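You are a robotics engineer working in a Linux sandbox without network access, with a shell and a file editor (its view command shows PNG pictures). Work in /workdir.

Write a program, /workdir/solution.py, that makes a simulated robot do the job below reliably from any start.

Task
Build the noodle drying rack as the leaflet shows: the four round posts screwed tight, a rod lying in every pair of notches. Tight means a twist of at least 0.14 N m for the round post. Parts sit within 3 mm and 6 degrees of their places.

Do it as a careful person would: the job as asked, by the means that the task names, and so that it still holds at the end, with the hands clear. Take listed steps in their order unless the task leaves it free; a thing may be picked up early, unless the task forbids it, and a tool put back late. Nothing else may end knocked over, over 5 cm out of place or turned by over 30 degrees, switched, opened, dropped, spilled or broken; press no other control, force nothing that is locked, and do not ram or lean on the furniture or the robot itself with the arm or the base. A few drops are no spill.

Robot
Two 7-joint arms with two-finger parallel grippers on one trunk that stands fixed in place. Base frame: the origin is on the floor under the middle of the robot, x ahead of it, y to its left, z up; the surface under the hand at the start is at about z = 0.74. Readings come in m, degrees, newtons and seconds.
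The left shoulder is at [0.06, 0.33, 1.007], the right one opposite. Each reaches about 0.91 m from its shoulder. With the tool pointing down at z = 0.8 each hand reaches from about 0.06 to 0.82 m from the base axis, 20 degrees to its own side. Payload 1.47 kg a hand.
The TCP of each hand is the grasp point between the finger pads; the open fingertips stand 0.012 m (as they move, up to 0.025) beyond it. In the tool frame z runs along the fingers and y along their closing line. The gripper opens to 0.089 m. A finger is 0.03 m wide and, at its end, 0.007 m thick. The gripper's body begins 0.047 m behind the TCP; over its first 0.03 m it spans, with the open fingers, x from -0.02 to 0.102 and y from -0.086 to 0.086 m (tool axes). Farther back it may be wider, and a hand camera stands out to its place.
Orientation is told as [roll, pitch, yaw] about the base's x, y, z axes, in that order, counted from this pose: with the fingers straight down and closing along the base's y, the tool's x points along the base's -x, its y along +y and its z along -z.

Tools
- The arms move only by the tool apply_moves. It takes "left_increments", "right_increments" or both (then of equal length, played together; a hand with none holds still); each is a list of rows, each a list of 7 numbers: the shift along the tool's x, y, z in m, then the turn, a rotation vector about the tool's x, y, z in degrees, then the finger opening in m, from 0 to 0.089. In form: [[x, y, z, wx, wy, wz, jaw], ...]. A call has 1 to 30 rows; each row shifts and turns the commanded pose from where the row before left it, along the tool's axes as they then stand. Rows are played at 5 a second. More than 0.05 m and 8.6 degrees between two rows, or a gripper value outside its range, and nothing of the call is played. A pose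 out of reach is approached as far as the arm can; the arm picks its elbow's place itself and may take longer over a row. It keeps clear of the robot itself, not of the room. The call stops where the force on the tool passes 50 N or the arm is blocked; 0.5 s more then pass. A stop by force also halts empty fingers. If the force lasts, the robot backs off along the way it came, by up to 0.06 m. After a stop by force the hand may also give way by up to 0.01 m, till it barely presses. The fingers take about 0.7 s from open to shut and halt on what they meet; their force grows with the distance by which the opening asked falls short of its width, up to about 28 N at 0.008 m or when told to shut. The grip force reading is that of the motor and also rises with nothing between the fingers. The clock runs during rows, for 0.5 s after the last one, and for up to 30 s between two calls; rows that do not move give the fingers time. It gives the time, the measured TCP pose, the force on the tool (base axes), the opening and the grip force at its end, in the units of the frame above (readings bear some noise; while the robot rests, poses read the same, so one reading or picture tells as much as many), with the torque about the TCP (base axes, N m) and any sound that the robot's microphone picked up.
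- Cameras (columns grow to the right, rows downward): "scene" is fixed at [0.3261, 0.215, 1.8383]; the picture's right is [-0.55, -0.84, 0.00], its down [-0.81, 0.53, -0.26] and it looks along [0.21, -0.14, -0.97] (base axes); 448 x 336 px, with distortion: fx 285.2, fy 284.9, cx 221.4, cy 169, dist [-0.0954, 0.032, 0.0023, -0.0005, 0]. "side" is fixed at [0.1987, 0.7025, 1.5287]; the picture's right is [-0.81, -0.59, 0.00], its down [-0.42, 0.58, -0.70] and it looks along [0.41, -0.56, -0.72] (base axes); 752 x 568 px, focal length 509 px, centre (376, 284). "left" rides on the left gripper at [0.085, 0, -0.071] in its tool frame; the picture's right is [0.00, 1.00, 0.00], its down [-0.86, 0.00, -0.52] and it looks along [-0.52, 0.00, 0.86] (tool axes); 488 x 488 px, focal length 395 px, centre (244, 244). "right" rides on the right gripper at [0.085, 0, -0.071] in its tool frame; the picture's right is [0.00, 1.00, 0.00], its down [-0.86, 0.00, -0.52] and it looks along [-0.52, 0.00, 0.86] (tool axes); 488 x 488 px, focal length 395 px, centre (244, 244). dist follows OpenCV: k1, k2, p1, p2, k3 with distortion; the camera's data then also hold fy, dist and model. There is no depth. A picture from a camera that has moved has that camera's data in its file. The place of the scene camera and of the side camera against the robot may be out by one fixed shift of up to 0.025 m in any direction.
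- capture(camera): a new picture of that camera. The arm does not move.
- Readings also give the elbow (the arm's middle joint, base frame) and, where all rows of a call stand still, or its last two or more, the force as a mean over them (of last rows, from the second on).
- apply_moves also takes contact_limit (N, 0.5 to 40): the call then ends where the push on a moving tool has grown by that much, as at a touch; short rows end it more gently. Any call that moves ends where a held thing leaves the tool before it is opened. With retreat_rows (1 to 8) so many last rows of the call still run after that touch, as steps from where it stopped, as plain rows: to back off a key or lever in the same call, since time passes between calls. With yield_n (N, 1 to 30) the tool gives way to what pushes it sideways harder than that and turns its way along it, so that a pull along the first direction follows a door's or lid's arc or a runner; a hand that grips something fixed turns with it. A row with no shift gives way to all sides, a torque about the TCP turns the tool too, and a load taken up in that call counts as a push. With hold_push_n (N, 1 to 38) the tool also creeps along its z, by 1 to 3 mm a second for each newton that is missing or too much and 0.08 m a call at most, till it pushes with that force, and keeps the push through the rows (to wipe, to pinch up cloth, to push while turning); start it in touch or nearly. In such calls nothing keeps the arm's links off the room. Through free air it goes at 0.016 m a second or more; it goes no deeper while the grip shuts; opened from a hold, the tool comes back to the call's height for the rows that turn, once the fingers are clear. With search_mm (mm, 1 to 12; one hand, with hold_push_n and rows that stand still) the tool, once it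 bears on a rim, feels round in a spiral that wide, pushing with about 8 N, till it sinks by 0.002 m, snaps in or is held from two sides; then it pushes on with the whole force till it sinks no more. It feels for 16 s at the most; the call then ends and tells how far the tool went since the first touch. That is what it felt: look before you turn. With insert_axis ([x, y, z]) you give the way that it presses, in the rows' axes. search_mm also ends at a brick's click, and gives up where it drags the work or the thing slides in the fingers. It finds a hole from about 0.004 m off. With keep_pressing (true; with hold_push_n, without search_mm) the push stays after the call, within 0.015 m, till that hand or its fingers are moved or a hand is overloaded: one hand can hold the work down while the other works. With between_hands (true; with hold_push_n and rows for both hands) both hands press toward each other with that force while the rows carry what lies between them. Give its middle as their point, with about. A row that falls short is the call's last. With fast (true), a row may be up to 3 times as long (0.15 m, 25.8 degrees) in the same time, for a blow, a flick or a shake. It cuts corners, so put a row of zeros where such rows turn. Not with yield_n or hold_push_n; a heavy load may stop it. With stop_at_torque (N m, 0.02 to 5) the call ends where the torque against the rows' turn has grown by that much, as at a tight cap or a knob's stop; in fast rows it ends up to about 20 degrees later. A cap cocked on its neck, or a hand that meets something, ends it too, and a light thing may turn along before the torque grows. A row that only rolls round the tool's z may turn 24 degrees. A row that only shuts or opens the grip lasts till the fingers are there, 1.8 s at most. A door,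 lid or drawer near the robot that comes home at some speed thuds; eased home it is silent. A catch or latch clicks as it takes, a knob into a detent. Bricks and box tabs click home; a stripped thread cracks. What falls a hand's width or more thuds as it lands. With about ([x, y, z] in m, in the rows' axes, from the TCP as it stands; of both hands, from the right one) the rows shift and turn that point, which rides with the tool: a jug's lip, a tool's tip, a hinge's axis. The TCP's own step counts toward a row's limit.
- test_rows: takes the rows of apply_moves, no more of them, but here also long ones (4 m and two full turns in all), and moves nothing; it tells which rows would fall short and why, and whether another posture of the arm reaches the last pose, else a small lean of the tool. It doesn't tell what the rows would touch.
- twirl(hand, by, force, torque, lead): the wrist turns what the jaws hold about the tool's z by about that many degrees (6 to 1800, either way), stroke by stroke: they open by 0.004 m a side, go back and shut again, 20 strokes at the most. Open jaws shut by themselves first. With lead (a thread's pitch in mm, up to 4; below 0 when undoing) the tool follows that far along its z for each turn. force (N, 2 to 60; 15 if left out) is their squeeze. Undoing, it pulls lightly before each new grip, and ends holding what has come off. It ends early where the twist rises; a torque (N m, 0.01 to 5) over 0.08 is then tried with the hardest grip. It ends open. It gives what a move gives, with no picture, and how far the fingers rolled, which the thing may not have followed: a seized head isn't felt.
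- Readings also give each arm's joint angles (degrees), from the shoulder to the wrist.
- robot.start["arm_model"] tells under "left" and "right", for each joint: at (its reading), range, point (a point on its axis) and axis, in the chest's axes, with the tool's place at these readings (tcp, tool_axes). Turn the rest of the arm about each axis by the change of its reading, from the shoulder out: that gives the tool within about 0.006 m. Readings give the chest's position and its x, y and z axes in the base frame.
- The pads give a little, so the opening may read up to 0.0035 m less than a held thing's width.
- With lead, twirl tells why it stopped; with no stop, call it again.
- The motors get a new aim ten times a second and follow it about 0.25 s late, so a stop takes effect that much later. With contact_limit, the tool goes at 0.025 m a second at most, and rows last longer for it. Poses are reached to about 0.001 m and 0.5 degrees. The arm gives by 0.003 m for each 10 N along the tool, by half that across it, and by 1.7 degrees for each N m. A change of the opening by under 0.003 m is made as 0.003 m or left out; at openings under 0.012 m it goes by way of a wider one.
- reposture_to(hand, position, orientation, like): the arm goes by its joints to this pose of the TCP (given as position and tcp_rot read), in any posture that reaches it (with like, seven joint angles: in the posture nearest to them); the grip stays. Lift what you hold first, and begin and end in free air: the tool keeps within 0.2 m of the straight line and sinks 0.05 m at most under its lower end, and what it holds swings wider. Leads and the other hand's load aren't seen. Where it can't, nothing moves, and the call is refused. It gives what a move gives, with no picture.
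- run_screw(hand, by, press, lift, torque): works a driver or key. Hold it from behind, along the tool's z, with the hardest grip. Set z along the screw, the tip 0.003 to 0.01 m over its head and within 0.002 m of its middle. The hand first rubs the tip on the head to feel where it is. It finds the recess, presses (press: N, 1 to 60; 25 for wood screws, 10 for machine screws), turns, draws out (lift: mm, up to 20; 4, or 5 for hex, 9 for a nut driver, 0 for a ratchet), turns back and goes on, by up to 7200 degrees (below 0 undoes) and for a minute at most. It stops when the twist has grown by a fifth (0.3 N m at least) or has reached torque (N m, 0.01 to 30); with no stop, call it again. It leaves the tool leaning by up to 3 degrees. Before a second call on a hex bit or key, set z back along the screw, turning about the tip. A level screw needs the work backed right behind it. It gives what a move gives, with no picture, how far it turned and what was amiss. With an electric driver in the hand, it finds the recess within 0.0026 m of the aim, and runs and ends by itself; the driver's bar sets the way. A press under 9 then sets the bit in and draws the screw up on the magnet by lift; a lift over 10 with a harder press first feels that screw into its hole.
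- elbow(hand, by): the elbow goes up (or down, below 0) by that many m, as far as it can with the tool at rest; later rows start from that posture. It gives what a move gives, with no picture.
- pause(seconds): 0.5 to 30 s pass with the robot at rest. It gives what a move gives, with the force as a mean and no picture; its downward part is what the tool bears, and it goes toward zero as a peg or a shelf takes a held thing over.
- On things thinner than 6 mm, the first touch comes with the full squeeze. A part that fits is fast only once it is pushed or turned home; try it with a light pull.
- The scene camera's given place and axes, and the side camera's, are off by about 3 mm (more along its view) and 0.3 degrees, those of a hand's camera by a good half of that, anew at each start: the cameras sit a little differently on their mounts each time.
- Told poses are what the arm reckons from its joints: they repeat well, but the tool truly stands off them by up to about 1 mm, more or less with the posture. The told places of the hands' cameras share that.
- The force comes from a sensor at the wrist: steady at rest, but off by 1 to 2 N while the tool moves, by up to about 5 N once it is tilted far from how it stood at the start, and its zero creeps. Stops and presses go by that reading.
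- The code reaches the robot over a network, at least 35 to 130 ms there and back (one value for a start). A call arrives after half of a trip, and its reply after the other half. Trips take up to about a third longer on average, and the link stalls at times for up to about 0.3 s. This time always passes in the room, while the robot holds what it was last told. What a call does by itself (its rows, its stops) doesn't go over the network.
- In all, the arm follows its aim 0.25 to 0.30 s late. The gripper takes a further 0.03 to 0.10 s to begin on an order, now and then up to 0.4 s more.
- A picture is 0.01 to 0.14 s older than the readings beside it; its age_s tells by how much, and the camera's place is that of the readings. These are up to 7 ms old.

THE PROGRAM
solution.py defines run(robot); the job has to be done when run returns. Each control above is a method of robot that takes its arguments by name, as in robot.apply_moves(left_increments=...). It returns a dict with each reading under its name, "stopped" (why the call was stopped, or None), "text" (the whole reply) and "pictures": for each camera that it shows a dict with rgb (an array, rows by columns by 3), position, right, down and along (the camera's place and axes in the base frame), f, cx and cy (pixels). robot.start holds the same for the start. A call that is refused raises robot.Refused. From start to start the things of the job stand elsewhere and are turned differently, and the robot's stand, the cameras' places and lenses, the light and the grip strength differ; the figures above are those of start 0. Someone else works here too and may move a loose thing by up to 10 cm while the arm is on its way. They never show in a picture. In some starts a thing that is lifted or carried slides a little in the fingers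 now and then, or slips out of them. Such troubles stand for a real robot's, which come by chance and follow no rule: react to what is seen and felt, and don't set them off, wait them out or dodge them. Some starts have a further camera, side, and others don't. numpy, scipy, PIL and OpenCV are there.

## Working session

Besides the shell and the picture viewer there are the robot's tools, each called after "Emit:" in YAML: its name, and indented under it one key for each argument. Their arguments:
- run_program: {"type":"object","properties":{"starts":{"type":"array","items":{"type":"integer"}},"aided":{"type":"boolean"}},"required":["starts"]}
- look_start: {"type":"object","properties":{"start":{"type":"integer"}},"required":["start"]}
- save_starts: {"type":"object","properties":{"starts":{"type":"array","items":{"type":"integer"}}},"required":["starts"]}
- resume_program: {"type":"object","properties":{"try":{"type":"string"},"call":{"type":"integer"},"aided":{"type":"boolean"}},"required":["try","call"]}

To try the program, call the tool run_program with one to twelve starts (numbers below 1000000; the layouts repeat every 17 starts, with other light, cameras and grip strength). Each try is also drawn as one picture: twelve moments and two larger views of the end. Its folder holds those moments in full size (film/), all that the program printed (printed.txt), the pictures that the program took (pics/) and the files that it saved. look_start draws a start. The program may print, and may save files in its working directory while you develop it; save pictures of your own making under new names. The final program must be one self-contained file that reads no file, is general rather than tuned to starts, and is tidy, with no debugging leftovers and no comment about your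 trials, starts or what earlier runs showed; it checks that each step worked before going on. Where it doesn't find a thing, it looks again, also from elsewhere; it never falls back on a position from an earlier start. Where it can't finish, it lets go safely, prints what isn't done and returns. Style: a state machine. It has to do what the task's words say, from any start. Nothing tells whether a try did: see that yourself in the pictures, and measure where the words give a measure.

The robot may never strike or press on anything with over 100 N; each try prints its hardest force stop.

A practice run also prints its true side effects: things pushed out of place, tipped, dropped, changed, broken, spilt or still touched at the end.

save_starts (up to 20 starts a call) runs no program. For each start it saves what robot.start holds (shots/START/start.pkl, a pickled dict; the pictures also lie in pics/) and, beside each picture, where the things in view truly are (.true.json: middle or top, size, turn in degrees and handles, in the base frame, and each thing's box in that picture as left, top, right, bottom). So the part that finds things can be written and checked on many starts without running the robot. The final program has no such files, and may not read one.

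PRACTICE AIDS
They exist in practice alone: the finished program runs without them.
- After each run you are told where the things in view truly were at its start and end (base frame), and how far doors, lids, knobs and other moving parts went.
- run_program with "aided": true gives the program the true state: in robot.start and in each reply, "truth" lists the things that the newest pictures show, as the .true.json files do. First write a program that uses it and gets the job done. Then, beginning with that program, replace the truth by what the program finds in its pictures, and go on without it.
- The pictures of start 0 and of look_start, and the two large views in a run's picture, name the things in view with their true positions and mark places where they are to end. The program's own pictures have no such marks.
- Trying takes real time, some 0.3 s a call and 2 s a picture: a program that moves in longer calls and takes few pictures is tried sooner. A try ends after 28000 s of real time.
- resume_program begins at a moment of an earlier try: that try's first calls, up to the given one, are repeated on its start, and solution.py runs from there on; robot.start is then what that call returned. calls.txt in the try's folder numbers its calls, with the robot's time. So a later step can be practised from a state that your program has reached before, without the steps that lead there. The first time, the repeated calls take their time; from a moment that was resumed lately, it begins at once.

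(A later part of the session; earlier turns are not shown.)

```bash
cd /workdir; cat src/g_states.py
```

```text
# ---------------------------------------------------------------- the state machine

class State(enum.Enum):
    START = "raise the hands out of the way"
    SURVEY = "look over the table and find the parts"
    SHIFT_BASE = "slide the base to where its far places can be reached"
    CHOOSE = "take the next place in the leaflet's order and plan for it"
    APPROACH = "go over the part and look at it"
    GRASP = "take the part"
    CARRY = "bring it over its place and look at both"
    SEAT = "lower it into its place by feel"
    PUT_DOWN = "lay it on a bare spot instead"
    CHECK = "look whether it sits"
    TIGHTEN = "screw a round post down"
    INSPECT = "measure the rack after a step of the leaflet"
    RECOVER = "get clear after a move was stopped"
    FINISH = "take the hands away and report"
    DONE = "return"


SURVEY_POINTS = ((0.50, 0.46), (0.71, 0.46), (0.71, 0.26), (0.50, 0.26), (0.50, 0.06), (0.71, 0.06))
HOVER = 0.07
SEATING_FORCE = 8.0     # newtons
TIGHT_TWIST, LEAST_TWIST = 0.2, 0.16        # newton metres
MOST_TURNS = 7
MAX_ATTEMPTS, MAX_SURVEYS, MAX_HALTS = 10, 16, 20


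class Builder:
    """Each state is the method of its name, which does its work, checks it and returns the next state."""

    def __init__(self, robot):
        self.robot = robot
        self.arms = [Arm(robot, "right"), Arm(robot, "left")]       # the one at work comes first
        self.scene = Scene()
        self.slot, self.plan, self.detour = None, None, False
        self.goal, self.sighting = None, None       # the held part's pose in its slot, and a close look's correction
        self.inspected = 1          # the last step of the leaflet that was seen to be right
        self.surveys, self.fruitless, self.halts, self.shifts = 0, 0, 0, 0

    def run(self):
        state = State.START
        while state is not State.DONE:
            try:
                state = getattr(self, state.name.lower())()
            except (Halted, self.robot.Refused) as trouble:
                print(f"stopped while trying to {state.value}: {trouble}")
                self.halts += 1
                state = State.RECOVER if self.halts < MAX_HALTS + 5 else self.report()

    # ------------------------------------------------------------ moves and looks that several states use

    @property
    def arm(self):
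        return self.arms[0]

    def travel(self, goal):
        arm = self.arm
        if self.scene.ground:
            arm.follow(route(self.scene, arm, goal, 0.02 if arm.load else 0.035))
        else:
            arm.move(goal, step=0.035)

    def park(self):
        rotation = hand_rotation(180.0 + 20.0 * self.arm.side, (15.0, 0.0))
        self.arm.jaw = JAW_OPEN
        self.travel(pose(np.array([0.42, 0.5 * self.arm.side, 1.2]) - rotation @ CAMERA, rotation))

    def use(self, arm):
        if arm is not self.arm:
            self.park()
            self.arms.reverse()

    def snapshot_from(self, camera):
        if not self.arm.load:
            self.arm.jaw = JAW_OPEN
        self.travel(self.arm.overhead(np.asarray(camera)))
        return self.arm.snapshot()

    def rack_views(self, offsets=((-1, -1), (-1, 1), (1, 1), (1, -1))):
        top = max(part.balls()[:, 2].max() for part in self.scene.rack())
        middle = self.scene.base.middle * (1, 1, 0) + max(top + 0.32, 1.15) * Z - 0.03 * X
        return [self.arm.view(self.snapshot_from(middle + 0.064 * np.array([x, y, 0]))) for x, y in offsets]

    def calibrate(self, snapshots):
        """Finds how the camera sits on the hand, from views of the base with the hand turned three ways."""
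        arm, base = self.arm, self.scene.base
        outward = arm.bearing(base.middle)
        spot = arm.shoulder + min(length((base.middle - arm.shoulder)[:2]), 0.64) * toward(outward)
        arm.move(pose([*spot[:2], 1.05], hand_rotation(180.0 + outward)), step=0.035)
        views = []
        for spin in (-120.0, 0.0, 120.0):
            arm.move(pose([*spot[:2], 0.96], hand_rotation(180.0 + outward + spin)), step=0.035)
            views.append(arm.view())
        arm.rise(0.1)
        views += [arm.view(snapshot) for snapshot in snapshots]
        found = fit([base], views, [], base.pose, [0.003, 0.003, 0, 0, 0, 1.0], mount_spread=[0.0015, 0.0015, 0.004, 0.2, 0.2, 0.2])
        if found.score > FAIR_FIT:
            arm.mount, base.pose = arm.mount @ found.mount, found.motion @ base.pose

    def let_go(self):
        """Opens the fingers and draws them back; returns the part, at the pose where it was let go."""
        arm = self.arm
        part = Part(arm.load.shape, arm.pose @ arm.load.pose)
        arm.jaw, arm.load = HANDLING[part.shape].opening, None
        tool = released(arm.aim, part.shape)
        arm.play([tool] * 3)
        arm.move(arm.within_reach(tool @ pose(-0.03 * Z)), step=0.008)
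        arm.rise(HOVER - 0.025)
        return part

    def lose_sight_of(self, part):
        print(f"a {part.shape.name} is not where it was seen")
        self.scene.loose.remove(part)
        self.scene.mirages.append(part)
        return State.SURVEY

    # ------------------------------------------------------------ the states

    def start(self):
        for _ in range(2):
            self.arms.reverse()
            self.arm.jaw = JAW_OPEN
            self.arm.rise(max(1.08 - self.arm.pose[2, 3], 0.0))
            self.park()
        return State.SURVEY

    def survey(self):
        scene, first = self.scene, self.scene.ground is None
        if self.surveys == MAX_SURVEYS:
            return State.FINISH
        elsewhere = 0.05 * toward(137.0 * self.surveys) * (self.surveys > 0)
        self.surveys += 1
        snapshots = {}
        for arm in list(self.arms):
            self.use(arm)
            snapshots[arm] = [self.snapshot_from(elsewhere + (x, y * arm.side, 1.19)) for x, y in SURVEY_POINTS]

        def views():
            return [arm.view(snapshot) for arm in self.arms for snapshot in snapshots[arm]]

        if first:
            for arm in self.arms:
                arm.balance = white_balance([picture for picture, _ in snapshots[arm]])
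            if not scene.find_base(views()):
                return State.SURVEY
            for arm in list(self.arms):
                self.use(arm)
                self.calibrate(snapshots[arm])
            scene.take_stock(views())
            scene.ground = Ground(views(), scene.base, scene.loose)
            scene.note_holders()
        else:
            if not scene.refit_rack(views(), 0.004, 1.5) and not scene.find_base(views()):
                return State.SURVEY
            close_views = self.rack_views()
            scene.refit_rack(close_views)
            scene.review(close_views)
            scene.take_stock(views() + close_views)
        missing = {shape.name: scene.missing(shape) for shape in STOCK if scene.missing(shape) > 0}
        self.fruitless = self.fruitless + 1 if missing else 0
        if missing:
            print(f"not found: {missing}")
        return State.SURVEY if 0 < self.fruitless < 3 else State.SHIFT_BASE

    def shift_base(self):
        scene = self.scene
        if self.shifts == 4 or len(scene.rack()) > 1:
            return State.CHOOSE
        for push in itertools.islice(pushes(scene, list(self.arms)), 12):
            self.use(push.arm)
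            if self.arm.can_follow([shifted(push.tools[0], LIFT * Z), *push.tools]):
                break
        else:
            return State.CHOOSE
        self.shifts += 1
        arm = self.arm
        arm.jaw = PUSH_OPENING
        self.travel(arm.within_reach(shifted(push.tools[0], HOVER * Z)))
        if scene.refit_rack([arm.view()]):
            arm.move(shifted(push.tools[0], LIFT * Z))
            if not arm.feel_through(push.tools[0]):
                arm.play(arm.path(push.tools[1:], 0.005, 2.0), contact_limit=30)
                scene.move_rack(arm.pose @ inverse(push.tools[1]))
                arm.move(arm.within_reach(arm.pose @ inverse(push.tools[1]) @ push.tools[0]), step=0.005)
            arm.rise(HOVER)
        views = self.rack_views()
        return State.SHIFT_BASE if scene.find_base(views) and scene.refit_rack(views) else State.SURVEY

    def choose(self):
        scene = self.scene
        unfinished = [slot for slot in scene.slots if not slot.done]
        step = min((slot.step for slot in unfinished), default=scene.slots[-1].step + 1)
        self.inspected = min(self.inspected, step - 1)
        if self.inspected < step - 1:
            return State.INSPECT
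        if not unfinished:
            return State.FINISH
        slot = self.slot = max((slot for slot in unfinished if slot.step == step), key=lambda slot: (
            bool(slot.part or scene.occupants(slot)), length(scene.target(slot)[:3, 3] - self.arm.shoulder)))
        slot.attempts += 1
        if slot.attempts > MAX_ATTEMPTS:
            return State.FINISH
        if slot.part:
            return State.TIGHTEN
        for self.detour, options in self.ways_to_fill(slot):
            for self.plan in itertools.islice(options, 25):
                pick, place = np.array([self.plan.part.pose, self.plan.goal]) @ inverse(self.plan.grip)
                self.use(self.plan.arm)
                if self.arm.can_follow([shifted(pick, LIFT * Z), pick, shifted(place, LIFT * Z), place]):
                    return State.APPROACH
        print(f"{slot}: no way to get a part there")
        slot.attempts += 2
        return State.SURVEY

    def ways_to_fill(self, slot):
        """Groups of plans, each with whether it only lays a part aside; what lies in the slot is moved first."""
        scene, arms, occupants = self.scene, list(self.arms), self.scene.occupants(slot)
        goals = scene.target(slot) @ HANDLING[slot.shape].symmetries
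        parts = [part for part in occupants or scene.loose if part.shape is slot.shape]
        if len(occupants) <= 1:
            yield False, plans(scene, arms, parts, goals)
        for part in occupants or parts:
            yield True, detours(scene, arms, part, None if occupants else goals)

    def approach(self):
        arm, scene, part = self.arm, self.scene, self.plan.part
        if part.shape is ROD:       # its ends, and the second rail, are out of sight from close by
            if not scene.refit_rack(self.rack_views([(0, 0)])):
                return State.SURVEY
            where = scene.measure(part, [arm.view(self.snapshot_from(part.middle + 0.33 * Z - 0.02 * X))], 0.003, 0.7)
            if where is None:
                return self.lose_sight_of(part)
            part.pose = where
        arm.jaw = self.plan.opening
        self.travel(arm.within_reach(shifted(part.pose @ inverse(self.plan.grip), HOVER * Z)))
        return State.GRASP if self.follow_with_eye(part, 0.003) else self.lose_sight_of(part)

    def follow_with_eye(self, part, shift):
        where = self.scene.measure(part, [self.arm.view()], shift, 2.5)
        if where is not None:
            lengthwise = (where[:3, 3] - part.pose[:3, 3]) @ where[:3, 2] if part.shape is ROD else 0.0
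            part.pose = shifted(where, -lengthwise * where[:3, 2])
        return where is not None

    def grasp(self):
        arm, part, grip = self.arm, self.plan.part, self.plan.grip
        pick = part.pose @ inverse(grip)
        if arm.feel_through(arm.within_reach(shifted(pick, (HOVER - 0.015) * Z)), shifted(pick, LIFT * Z), pick):
            if arm.pose[2, 3] - pick[2, 3] > 0.004:
                raise Halted("the fingers met something on the way down")
            arm.rise(0.0015)
        if not self.follow_with_eye(part, 0.0015):
            arm.rise(HOVER)
            return self.lose_sight_of(part)
        aside = (part.pose @ inverse(grip) - arm.pose)[:3, 3] @ arm.pose[:3, 1]
        if abs(aside) > 0.001:
            arm.move(arm.aim @ pose(aside * Y))
        arm.set_jaw(0.0)
        if not self.grips(part):
            arm.set_jaw(self.plan.opening)
            raise Halted("the fingers did not close on the part")
        self.scene.loose.remove(part)
        arm.load = Part(part.shape, inverse(arm.pose) @ part.pose)
        arm.rise(LIFT)
        return State.PUT_DOWN if self.detour else State.CARRY

    def grips(self, part):
        return abs(self.arm.read("width") - HANDLING[part.shape].width) < 0.0045

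    def carry(self):
        arm, scene, slot = self.arm, self.scene, self.slot
        goals = scene.target(slot) @ HANDLING[slot.shape].symmetries
        self.goal = goals[np.argmax(np.sum(goals[:, :3, :3] * self.plan.goal[:3, :3], (1, 2)))]
        place = self.goal @ inverse(arm.load.pose)
        ahead = unit(place[:3, 0] * (1, 1, 0)) * (0.0 if slot.shape in STANDING else 0.03)
        spots = [shifted(place, (slot.entry + 0.035) * Z + ahead + 0.04 * side * place[:3, 1]) for side in (-1, 1)]
        spots.sort(key=arm.stretch, reverse=slot.attempts % 2 == 0)
        self.travel(arm.within_reach(spots[0]))
        view = arm.view()
        self.sighting = scene.sight_rack([view], self.goal[:3, 3], spin=0.5, within=0.12 if slot.shape in STANDING else 0.2)
        if self.sighting is None:
            print("the rack is not where it was")
            views = self.rack_views()
            return self.try_again() if scene.find_base(views) and scene.refit_rack(views) else self.set_aside()
        if slot.shape is ROD:
            lengthwise = (self.sighting @ self.goal - self.goal)[:3, 3] @ self.goal[:3, 2]
            self.sighting = shifted(self.sighting, -lengthwise * self.goal[:3, 2])
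        self.measure_load(view)
        return State.SEAT

    def measure_load(self, view):
        """Finds how the part sits in the fingers; it may have slid."""
        arm = self.arm
        view.in_hand = view.in_hand[:1]
        held, grip = Part(arm.load.shape, arm.pose @ arm.load.pose), arm.pose @ pose((finger_tip(0.0) - PAD) * Z)
        firm = fit([held], [view], [], grip, [0.001, 0.0007, 0.001, 0.5, 1.0, 0.5])
        slid = fit([held], [view], [], grip, [0.004, 0.0007, 0.004, 0.5, 4.0, 0.5])
        found = slid if slid.score > firm.score + (0.1 if held.shape is ROD else 0.03) else firm
        if found.score > FAIR_FIT:
            arm.load.pose = inverse(arm.pose) @ found.motion @ held.pose

    def seat(self):
        arm, slot = self.arm, self.slot
        rest = THREAD if slot.shape is ROUND_POST else 0.0
        goal = shifted(self.sighting @ self.goal, rest * Z)
        place, depth = goal @ inverse(arm.load.pose), slot.entry - rest

        def gap():
            return (arm.pose @ arm.load.pose - goal)[2, 3]

        over = arm.within_reach(shifted(place, (depth + 0.02) * Z))
        if not arm.feel_through(over, over, shifted(place, (depth + 0.006) * Z), force=SEATING_FORCE):
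            arm.feel_through(shifted(place, -0.006 * Z), force=SEATING_FORCE, step=0.002)
        if self.grips(slot) and min(depth / 2, 0.006) < gap() < depth + 0.004:
            arm.play([arm.aim] * 5, hold_push_n=SEATING_FORCE, search_mm=4, insert_axis=(-arm.pose[2, :3]).tolist())
        if not self.grips(slot):
            raise Halted("the fingers lost their hold")
        if gap() > min(depth / 2, 0.006):
            print(f"{slot}: it does not go in")
            arm.rise(LIFT)
            return self.try_again()
        slot.fill(Part(slot.shape, shifted(self.goal, rest * Z)))
        self.let_go()
        return State.CHECK

    def try_again(self):
        self.slot.attempts += 1
        return State.CARRY if self.slot.attempts % 4 and not self.detour else self.set_aside()

    def set_aside(self):
        """Plans to put the held part on a bare spot, or else back where it was."""
        arm, scene = self.arm, self.scene
        held, obstacles = Part(arm.load.shape, arm.pose @ arm.load.pose), scene.obstacles()

        def usable(goal):
            tool = goal @ inverse(arm.load.pose)
            return np.isfinite(strain(arm, tool)) and access(scene, tool, self.plan.opening, obstacles) > 0.002

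        places = resting_places(scene, held, self.plan.goal[:3, :3], held.middle)
        self.plan = self.plan._replace(goal=next(filter(usable, places), self.plan.part.pose))
        return State.PUT_DOWN

    def put_down(self):
        arm = self.arm
        tool = self.plan.goal @ inverse(arm.load.pose)
        self.travel(arm.within_reach(shifted(tool, LIFT * Z)))
        if not arm.feel_through(shifted(tool, 0.006 * Z)):
            arm.feel_through(shifted(tool, -0.003 * Z), force=TOUCH - 1.0, step=0.001)
        part = self.let_go()
        part.pose = come_to_rest(part.shape, part.pose)
        self.scene.loose.append(part)
        views = [arm.view(self.snapshot_from(part.middle * (1, 1, 0) + (-0.03, aside, 1.19))) for aside in (-0.08, 0.08)]
        return State.CHOOSE if self.scene.locate(part, views, 0.004, 1.5) else self.lose_sight_of(part)

    def check(self):
        slot = self.slot
        where = self.scene.measure(slot.part, [self.arm.view()], 0.002, 1.0)
        if where is None or not self.scene.in_place(slot, Part(slot.shape, where), slack=0.002):
            return State.INSPECT
        return State.CHOOSE

    def tighten(self):
        scene, slot = self.scene, self.slot
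        ways = {arm: strokes(scene, arm, slot.part) for arm in self.arms}
        self.use(max(ways, key=lambda arm: len(ways[arm]) * (1 + (arm is self.arm))))
        arm, stroke, opening = self.arm, ways[self.arm], HANDLING[ROUND_POST].opening
        if not stroke:
            return State.SURVEY
        arm.jaw = opening
        self.travel(arm.within_reach(shifted(stroke[len(stroke) // 2], HOVER * Z)))
        where = scene.measure(slot.part, [arm.view()], 0.002, 0.0)
        if where is None:
            return State.SURVEY
        aside = (Part(ROUND_POST, where).middle - slot.part.middle) * (1, 1, 0)
        stroke = [shifted(tool, aside - (THREAD / 2 + PITCH * STROKE_STEP * k / 360) * Z) for k, tool in enumerate(stroke)]
        if arm.feel_through(*[arm.within_reach(shifted(stroke[len(stroke) // 2], height * Z)) for height in (0.05, 0.03, 0.0)]):
            raise Halted("the fingers met something on the way down")
        for _ in range(MOST_TURNS * 360 // (STROKE_STEP * (len(stroke) - 1))):
            reached = np.argmax([np.sum(tool[:3, :3] * arm.pose[:3, :3]) for tool in stroke])
            arm.follow(stroke[reached::-1])
            arm.set_jaw(0.019)
            met_resistance = arm.play(stroke[1:], stop_at_torque=0.14)
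            arm.set_jaw(opening)
            if met_resistance and self.final_twist(stroke) > LEAST_TWIST:
                slot.tight = True
                slot.part.pose = shifted(slot.part.pose, (scene.target(slot) - slot.part.pose)[2, 3] * Z)
                break
        arm.move(arm.within_reach(arm.aim @ pose(-0.03 * Z)), step=0.008)
        arm.rise(HOVER - 0.025)
        if not slot.tight:
            print(f"{slot}: it does not get tight")
            slot.attempts += 2
        return State.CHECK if slot.tight else State.INSPECT

    def final_twist(self, stroke):
        """Turns the post on in small steps, with the hardest grip; returns the largest twist that it took."""
        arm, axis = self.arm, self.slot.part.middle

        def twist_at(tool):
            arm.play([tool] * 4)
            return arm.read("ft_torque")[2] + np.cross(arm.pose[:3, 3] - axis, arm.read("ft_force"))[2]

        reached = np.argmax([np.sum(tool[:3, :3] * arm.pose[:3, :3]) for tool in stroke])
        first = max(min(reached, len(stroke) - 7), 0)
        arm.follow(stroke[first:reached + 1][::-1])
        unloaded, largest = twist_at(stroke[first]), 0.0
        arm.set_jaw(0.0)
        for angle in range(3, min(48, STROKE_STEP * (len(stroke) - first - 1)) + 1, 3):
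            largest = max(largest, twist_at(turned(stroke[first], axis, Z, -angle)) - unloaded)
            if largest > TIGHT_TWIST:
                break
        arm.set_jaw(HANDLING[ROUND_POST].opening)
        return largest

    def inspect(self):
        scene, count = self.scene, len(self.scene.others())
        views = self.rack_views()
        if not scene.refit_rack(views):
            return State.SURVEY
        scene.review(views)
        self.inspected = min((slot.step - 1 for slot in scene.slots if not slot.done), default=scene.slots[-1].step)
        return State.CHOOSE if len(scene.others()) == count else State.SURVEY

    def recover(self):
        arm = self.arm
        arm.play([arm.aim] * 2)
        if arm.load and arm.read("width") < HANDLING[arm.load.shape].width - 0.005:
            print(f"a {arm.load.shape.name} slipped out of the fingers")
            arm.load = None
        if not arm.load and arm.jaw < 0.02:
            arm.set_jaw(arm.read("width") + 0.015)
        arm.rise(0.03 if arm.load else HOVER)
        if not arm.load:
            return State.SURVEY if self.halts < MAX_HALTS else State.FINISH
        return self.try_again()

    def finish(self):
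        self.park()
        return self.report()

    def report(self):
        unfinished = [slot for slot in self.scene.slots if not slot.done]
        for slot in unfinished:
            print(f"not done: {slot}" + (" is not tight" if slot.part else ""))
        if not unfinished:
            print("the rack is built")
        return State.DONE


def run(robot):
    Builder(robot).run()
```

```bash
cd /workdir; cat dev/hook.py dev/lg dev/replay.py dev/r5.py; ls dev runs; ls runs/017_start102; nproc
```

```text
# ==== DEV HOOK
import pickle, time, traceback, sys
np.set_printoptions(precision=4, suppress=True, linewidth=200)
LOG = []
class Recorder:
    def __init__(s, robot):
        s.r = robot; s.start = robot.start; s.Refused = robot.Refused; s.calls = []; s.t = 0.0; s.truth = robot.start.get('truth')
        s.first = s.pack(robot.start); s.n = 0
    def pack(s, reply):
        out = {k: v for k, v in reply.items() if k not in ('pictures',)}
        out['pictures'] = {c: {**{k: v for k, v in p.items() if k != 'rgb'}, 'png': cv2.imencode('.png', p['rgb'])[1]} for c, p in (reply.get('pictures') or {}).items()}
        return out
    def __getattr__(s, name):
        def call(**kw):
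            s.n += 1
            try:
                reply = getattr(s.r, name)(**kw)
            except s.r.Refused as e:
                s.calls.append((name, kw, str(e))); log('REFUSED', name, e); raise
            s.calls.append((name, kw, s.pack(reply))); s.t = reply.get('time_s', s.t)
            if reply.get('truth'): s.truth = reply['truth']
            if name == 'apply_moves':
                h = 'left' if 'left_increments' in kw else 'right'
                extra = [l for l in reply['text'].split('\n') if not l.startswith(('left', 'right', 'chest', 'time_s', 'stopped', 'truth')) and l.strip()]
                opts = {k: v for k, v in kw.items() if 'increments' not in k}
                log('   ', h[0], len(kw[h + '_increments']), 'p', reply[h + '_position'], reply[h + '_tcp_rot'], 'F', reply[h + '_ft_force'], 'T', reply[h + '_ft_torque'], 'w', reply[h + '_width'], opts or '', (reply['stopped'] or '')[:90], str(extra)[:300] if extra else '')
            elif name == 'test_rows' and any('short' in k for k in reply): log('    test_rows', reply['text'][:200])
            elif name == 'capture': log('    capture', kw['camera'])
            return reply
        return call
REC = None
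def log(*a):
    LOG.append('%4d %7.1f ' % (REC.n, REC.t) + ' '.join(str(x) for x in a))
_print = print
def print(*a):
    log('PRINT', *a); _print('%.0f' % REC.t, *a)
_fit = fit
VERBOSE = [True]
def fit(parts, views, others, frame, spread, *a, **k):
    f = _fit(parts, views, others, frame, spread, *a, **k)
    if VERBOSE[0]:
        c = frame[:3, 3]
        log('      fit', parts[0].shape.name, len(parts), 'views', len(views), 'score %.2f' % f.score, f.seen, 'at', c, 'd', np.round((carried(f.motion, c) - c) * 1000, 1), np.round(rotation_vector(f.motion[:3, :3]), 1))
    return f
_find_loose = Scene.find_loose
def find_loose(self, views, shape, floors, rests, tries):
    VERBOSE[0] = False; n = len(self.loose); t = time.process_time()
    _find_loose(self, views, shape, floors, rests, tries)
    for p in self.loose[n:]:
        log('      found', p.shape.name, p.middle, 'axis', p.pose[:3, 2], 'x', p.pose[:3, 0], '%.2f' % _fit([p], views, self.others(p), pose(p.middle), [.001] * 3 + [.5] * 3).score)
    log('      searched', shape.name, floors, '%.0fs' % (time.process_time() - t))
    VERBOSE[0] = True
Scene.find_loose = find_loose
def _wrap(name):
    f = getattr(Builder, name)
    def g(self, *a):
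        log(name.upper(), self.arm.name, self.slot or '')
        if name == 'approach':
            p = self.plan; log('    plan', p.arm.name, p.part.middle, 'cost %.1f' % p.cost, 'lean', lean_of(p.part.pose @ inverse(p.grip)), lean_of(p.goal @ inverse(p.grip)), 'grip', p.grip[:3, 3], 'detour', self.detour)
        if STOP(self, name): raise KeyboardInterrupt
        r = f(self, *a)
        if name == 'final_twist': log('    twist %.3f' % r); TW.append(round(float(r), 2))
        return r
    setattr(Builder, name, g)
TW = []
def STOP(self, name): return False
for _n in [s.name.lower() for s in State if s is not State.DONE] + ['final_twist', 'set_aside']: _wrap(_n)
BUILDER = None
def run(robot, dump=True):
    global REC, BUILDER
    REC = Recorder(robot); t = time.time(); c = time.process_time()
    BUILDER = b = Builder(REC)
    try:
        b.run()
    except KeyboardInterrupt:
        pass
    except Exception:
        _print(traceback.format_exc()[-1500:]); log(traceback.format_exc())
    finally:
        _print('sim %.0fs real %.0fs cpu %.0fs calls %d surveys %d halts %d shifts %d twists %s' % (REC.t, time.time() - t, time.process_time() - c, REC.n, b.surveys, b.halts, b.shifts, TW))
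        if dump:
            open('log.txt', 'w').write('\n'.join(LOG) + '\n')
            pickle.dump((REC.first, REC.calls), open('calls.pkl', 'wb'))
#!/bin/bash
# lg folder from_call to_call [width]
awk -v a=$2 -v b=$3 '$1+0>=a && $1+0<=b' runs/$1/log.txt | grep -v "    capture" | sed -e 's/ on the base//' -e 's/stopped in row \([0-9]*\) (.* hand): the force on.*/TOUCH \1/' -e 's/stopped in row \([0-9]*\) (.* hand): the torque.*/TORQUE \1/' -e "s/{'contact_limit': \([0-9.]*\)}/cl\1/" -e "s/{'stop_at_torque': \([0-9.]*\)}/st/" -e "s/, 'insert_axis[^}]*}/}/" -e 's/, / /g' -e 's/   */ /g' | cut -c1-${4:-170}
"""Replays a recorded try offline: replay.load(folder, code) -> module, robot"""
import pickle, cv2, numpy as np, types, sys, os
class Refused(Exception): pass
def unpack(r):
    if isinstance(r, str): return r
    out = dict(r)
    out['pictures'] = {c: {**{k: v for k, v in p.items() if k != 'png'}, 'rgb': cv2.imdecode(p['png'], 1)} for c, p in r['pictures'].items()}
    return out
class Fake:
    Refused = Refused
    def __init__(s, folder, upto=None):
        first, s.calls = pickle.load(open(folder + '/calls.pkl', 'rb'))
        s.start = unpack(first); s.i = 0; s.upto = upto or len(s.calls)
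    def __getattr__(s, name):
        def call(**kw):
            if s.i >= s.upto: raise KeyboardInterrupt
            n, k, r = s.calls[s.i]
            if n != name:
                print('DIVERGED at', s.i, n, name); raise KeyboardInterrupt
            s.i += 1
            if isinstance(r, str): raise Refused(r)
            return unpack(r)
        return call
def module(path):
    m = types.ModuleType('sol'); sys.modules['sol'] = m
    exec(compile(open(path).read(), path, 'exec'), m.__dict__)
    return m
def load(folder, code=None, upto=None):
    return module(code or folder + '/solution.py'), Fake(folder, upto)
import sys; sys.path.insert(0,'dev')
from replay import *
m, robot = load(sys.argv[1], 'solution.py', upto=int(sys.argv[2]))
m.run(robot,dump=False)
print('\n'.join(l[:200] for l in m.LOG[-int(sys.argv[3]):]))
dev:
e1.py
e10.py
e2.py
e3.py
e4.py
e5.py
e6.py
e7.py
e8.py
e9.py
geo.py
hook.py
lg
mounts.pkl
o1.py
p1.py
r1.py
r2.py
r3.py
r4.py
r5.py
reach.py
replay.py
scenes.pkl
show.py
t1.py
t2.py
t3.py
t4.py
t5.py
t6.py
t7.py
t8.py
t9.py
vlib.py
xlib.py

runs:
002_start5
003_start0
004_start0
005_start17
006_start0
006_start13
006_start30
006_start34
006_start47
006_start51
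006_start64
006_start68
007_start68
008_start68
009_start68
010_start17
011_start17
012_start17
013_start9
014_start1
014_start5
014_start9
015_start1
015_start10
015_start14
015_start15
015_start16
015_start2
015_start4
015_start5
015_start7
015_start9
016_start0
017_start102
017_start103
017_start107
017_start111
calls.pkl
calls.txt
film
film.png
log.txt
pics
printed.txt
solution.py
2
```

```bash
cd /workdir; for s in 102 103 107 111; do echo == $s; cat runs/017_start$s/printed.txt; done
```

```text
== 102
342 a rail is not where it was seen
832 step 5, round post at [-0.125, -0.085, 0.111] on the base: it does not get tight
841 step 4, rod at [0.0, -0.017, 0.117] on the base: out of place
878 step 4, rod at [0.0, -0.051, 0.117] on the base: out of place
898 step 4, rod at [0.0, -0.051, 0.117] on the base: it does not go in
923 step 4, rod at [0.0, 0.051, 0.117] on the base: out of place
923 step 4, rod at [0.0, 0.017, 0.117] on the base: out of place
1995 step 4, rod at [0.0, -0.017, 0.117] on the base: not seen there
1995 step 4, rod at [0.0, -0.051, 0.117] on the base: not seen there
2050 step 4, rod at [0.0, -0.017, 0.117] on the base: not seen there
2050 step 4, rod at [0.0, -0.051, 0.117] on the base: not seen there
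2104 step 4, rod at [0.0, 0.017, 0.117] on the base: out of place
2104 step 4, rod at [0.0, -0.017, 0.117] on the base: not seen there
2104 step 4, rod at [0.0, -0.051, 0.117] on the base: not seen there
2146 step 4, rod at [0.0, 0.017, 0.117] on the base: no way to get a part there
2215 step 4, rod at [0.0, -0.017, 0.117] on the base: not seen there
2215 step 4, rod at [0.0, -0.051, 0.117] on the base: not seen there
2215 step 4, rod at [0.0, 0.017, 0.117] on the base: no way to get a part there
2285 step 4, rod at [0.0, -0.017, 0.117] on the base: not seen there
2285 step 4, rod at [0.0, -0.051, 0.117] on the base: not seen there
2285 step 4, rod at [0.0, 0.017, 0.117] on the base: no way to get a part there
2357 step 4, rod at [0.0, -0.017, 0.117] on the base: not seen there
2357 step 4, rod at [0.0, -0.051, 0.117] on the base: not seen there
2366 not done: step 4, rod at [0.0, 0.017, 0.117] on the base
sim 2366s real 1932s cpu 252s calls 1130 surveys 8 halts 0 shifts 1 twists [0.18, 0.2, 0.16, 0.17]
== 103
1507 stopped while trying to bring it over its place and look at both: stopped in row 5 (left hand): the held thing left the tool; the commanded pose is now the measured one
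1508 a rod slipped out of the fingers
1614 step 4, rod at [0.0, -0.051, 0.117] on the base: not seen there
1671 step 4, rod at [0.0, -0.051, 0.117] on the base: not seen there
1717 stopped while trying to look over the table and find the parts: the arm fell short
1720 stopped while trying to get clear after a move was stopped: the arm fell short
1723 stopped while trying to get clear after a move was stopped: the arm fell short
1785 step 4, rod at [0.0, 0.051, 0.117] on the base: out of place
1785 step 4, rod at [0.0, -0.051, 0.117] on the base: not seen there
1832 stopped while trying to look over the table and find the parts: the arm fell short
1836 stopped while trying to get clear after a move was stopped: the arm fell short
1839 stopped while trying to get clear after a move was stopped: the arm fell short
1842 stopped while trying to get clear after a move was stopped: the arm fell short
1888 step 4, rod at [0.0, 0.051, 0.117] on the base: no way to get a part there
1945 stopped while trying to look over the table and find the parts: the arm fell short
1948 stopped while trying to get clear after a move was stopped: the arm fell short
1951 stopped while trying to get clear after a move was stopped: the arm fell short
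1954 stopped while trying to get clear after a move was stopped: the arm fell short
2004 step 4, rod at [0.0, -0.051, 0.117] on the base: not seen there
2017 step 4, rod at [0.0, -0.051, 0.117] on the base: not seen there
2066 stopped while trying to look over the table and find the parts: the arm fell short
2068 stopped while trying to get clear after a move was stopped: the arm fell short
2072 stopped while trying to get clear after a move was stopped: the arm fell short
2075 stopped while trying to get clear after a move was stopped: the arm fell short
2136 step 4, rod at [0.0, 0.017, 0.117] on the base: out of place
2136 step 4, rod at [0.0, -0.017, 0.117] on the base: out of place
2136 step 4, rod at [0.0, -0.051, 0.117] on the base: not seen there
2184 stopped while trying to look over the table and find the parts: the arm fell short
2188 stopped while trying to get clear after a move was stopped: the arm fell short
2191 stopped while trying to get clear after a move was stopped: the arm fell short
2194 stopped while trying to get clear after a move was stopped: the arm fell short
2202 not done: step 4, rod at [0.0, -0.051, 0.117] on the base
2202 not done: step 4, rod at [0.0, -0.017, 0.117] on the base
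2202 not done: step 4, rod at [0.0, 0.017, 0.117] on the base
sim 2202s real 1592s cpu 174s calls 1217 surveys 12 halts 20 shifts 1 twists [0.22, 0.21, 0.21, 0.21]
== 107
1178 step 4, rod at [0.0, 0.051, 0.117] on the base: out of place
1178 step 4, rod at [0.0, 0.017, 0.117] on the base: out of place
1178 step 4, rod at [0.0, -0.051, 0.117] on the base: out of place
1196 the rack is not where it was
1232 a rod is not where it was seen
1270 not found: {'rod': 2}
1444 step 4, rod at [0.0, 0.017, 0.117] on the base: it does not go in
1447 stopped while trying to lay it on a bare spot instead: row 1 steps farther than a row can; nothing moved
1450 stopped while trying to get clear after a move was stopped: the arm fell short
1453 stopped while trying to get clear after a move was stopped: the arm fell short
1456 stopped while trying to get clear after a move was stopped: the arm fell short
1458 stopped while trying to get clear after a move was stopped: the arm fell short
1461 stopped while trying to get clear after a move was stopped: the arm fell short
1464 stopped while trying to get clear after a move was stopped: the arm fell short
1467 stopped while trying to get clear after a move was stopped: the arm fell short
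1469 stopped while trying to get clear after a move was stopped: the arm fell short
1472 stopped while trying to get clear after a move was stopped: the arm fell short
1475 stopped while trying to get clear after a move was stopped: the arm fell short
1478 stopped while trying to get clear after a move was stopped: the arm fell short
1480 stopped while trying to get clear after a move was stopped: the arm fell short
1483 stopped while trying to get clear after a move was stopped: the arm fell short
1486 stopped while trying to get clear after a move was stopped: the arm fell short
1489 stopped while trying to get clear after a move was stopped: the arm fell short
1491 stopped while trying to get clear after a move was stopped: the arm fell short
1494 stopped while trying to get clear after a move was stopped: the arm fell short
1497 stopped while trying to get clear after a move was stopped: the arm fell short
1500 stopped while trying to get clear after a move was stopped: the arm fell short
1502 stopped while trying to get clear after a move was stopped: the arm fell short
1505 stopped while trying to get clear after a move was stopped: the arm fell short
1508 stopped while trying to get clear after a move was stopped: the arm fell short
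1510 stopped while trying to get clear after a move was stopped: the arm fell short
1513 stopped while trying to get clear after a move was stopped: the arm fell short
1513 not done: step 4, rod at [0.0, 0.017, 0.117] on the base
1513 not done: step 6, rail at [-0.125, 0.0, 0.206] on the base
1513 not done: step 6, rail at [0.125, 0.0, 0.206] on the base
1513 not done: step 7, rod at [0.0, -0.051, 0.228] on the base
1513 not done: step 7, rod at [0.0, -0.017, 0.228] on the base
1513 not done: step 7, rod at [0.0, 0.017, 0.228] on the base
1513 not done: step 7, rod at [0.0, 0.051, 0.228] on the base
sim 1513s real 1337s cpu 245s calls 762 surveys 3 halts 25 shifts 0 twists [0.22, 0.21, 0.23, 0.17]
== 111
940 step 4, rod at [0.0, 0.051, 0.117] on the base: out of place
940 step 4, rod at [0.0, 0.017, 0.117] on the base: out of place
1013 step 4, rod at [0.0, -0.017, 0.117] on the base: out of place
1384 step 4, rod at [0.0, -0.017, 0.117] on the base: out of place
1421 step 4, rod at [0.0, -0.017, 0.117] on the base: out of place
1463 step 4, rod at [0.0, -0.017, 0.117] on the base: it does not go in
1487 step 4, rod at [0.0, -0.017, 0.117] on the base: out of place
1540 a rail is not where it was seen
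1614 stopped while trying to bring it over its place and look at both: stopped in row 5 (right hand): the held thing left the tool; the commanded pose is now the measured one
1616 a rail slipped out of the fingers
1823 stopped while trying to bring it over its place and look at both: stopped in row 15 (left hand): the held thing left the tool; the commanded pose is now the measured one
1824 a rod slipped out of the fingers
1828 stopped while trying to get clear after a move was stopped: the arm fell short
1879 step 7, rod at [0.0, 0.051, 0.228] on the base: out of place
1879 step 4, rod at [0.0, 0.051, 0.117] on the base: out of place
1879 step 4, rod at [0.0, 0.017, 0.117] on the base: out of place
1879 step 4, rod at [0.0, -0.017, 0.117] on the base: out of place
1879 step 4, rod at [0.0, -0.051, 0.117] on the base: out of place
1879 step 3, rail at [-0.125, 0.0, 0.095] on the base: not seen there
1879 not found: {'rail': 1}
1952 stopped while trying to look over the table and find the parts: the arm fell short
1955 stopped while trying to get clear after a move was stopped: the arm fell short
1958 stopped while trying to get clear after a move was stopped: the arm fell short
1961 stopped while trying to get clear after a move was stopped: the arm fell short
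2008 step 6, rail at [-0.125, 0.0, 0.206] on the base: out of place
2008 step 5, round post at [-0.125, -0.085, 0.111] on the base: not seen there
2008 step 2, square post at [-0.125, -0.085, 0.0] on the base: out of place
2008 not found: {'rail': 1, 'rod': 2}
2081 stopped while trying to look over the table and find the parts: the arm fell short
2084 stopped while trying to get clear after a move was stopped: the arm fell short
2087 stopped while trying to get clear after a move was stopped: the arm fell short
2091 stopped while trying to get clear after a move was stopped: the arm fell short
2138 not found: {'rail': 1, 'rod': 1, 'square post': 1}
2138 step 2, square post at [-0.125, -0.085, 0.0] on the base: no way to get a part there
2213 stopped while trying to look over the table and find the parts: the arm fell short
2216 stopped while trying to get clear after a move was stopped: the arm fell short
2219 stopped while trying to get clear after a move was stopped: the arm fell short
2222 stopped while trying to get clear after a move was stopped: the arm fell short
2269 not found: {'rail': 1, 'rod': 3, 'square post': 1}
2269 step 2, square post at [-0.125, -0.085, 0.0] on the base: no way to get a part there
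2342 stopped while trying to look over the table and find the parts: the arm fell short
2345 stopped while trying to get clear after a move was stopped: the arm fell short
2348 stopped while trying to get clear after a move was stopped: the arm fell short
2352 stopped while trying to get clear after a move was stopped: the arm fell short
2397 step 3, rail at [0.125, 0.0, 0.095] on the base: not seen there
2397 not found: {'rail': 2, 'rod': 2}
2397 step 2, square post at [-0.125, -0.085, 0.0] on the base: no way to get a part there
2468 stopped while trying to look over the table and find the parts: the arm fell short
2471 stopped while trying to get clear after a move was stopped: the arm fell short
2474 stopped while trying to get clear after a move was stopped: the arm fell short
2478 stopped while trying to get clear after a move was stopped: the arm fell short
2486 not done: step 2, square post at [-0.125, -0.085, 0.0] on the base
2486 not done: step 3, rail at [-0.125, 0.0, 0.095] on the base
2486 not done: step 3, rail at [0.125, 0.0, 0.095] on the base
2486 not done: step 4, rod at [0.0, -0.051, 0.117] on the base
2486 not done: step 4, rod at [0.0, -0.017, 0.117] on the base
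2486 not done: step 4, rod at [0.0, 0.017, 0.117] on the base
2486 not done: step 4, rod at [0.0, 0.051, 0.117] on the base
2486 not done: step 5, round post at [-0.125, -0.085, 0.111] on the base
2486 not done: step 6, rail at [-0.125, 0.0, 0.206] on the base
2486 not done: step 7, rod at [0.0, -0.051, 0.228] on the base
2486 not done: step 7, rod at [0.0, -0.017, 0.228] on the base
2486 not done: step 7, rod at [0.0, 0.017, 0.228] on the base
2486 not done: step 7, rod at [0.0, 0.051, 0.228] on the base
sim 2486s real 2624s cpu 1049s calls 1326 surveys 13 halts 23 shifts 1 twists [0.21, 0.24, 0.23, 0.24]
```

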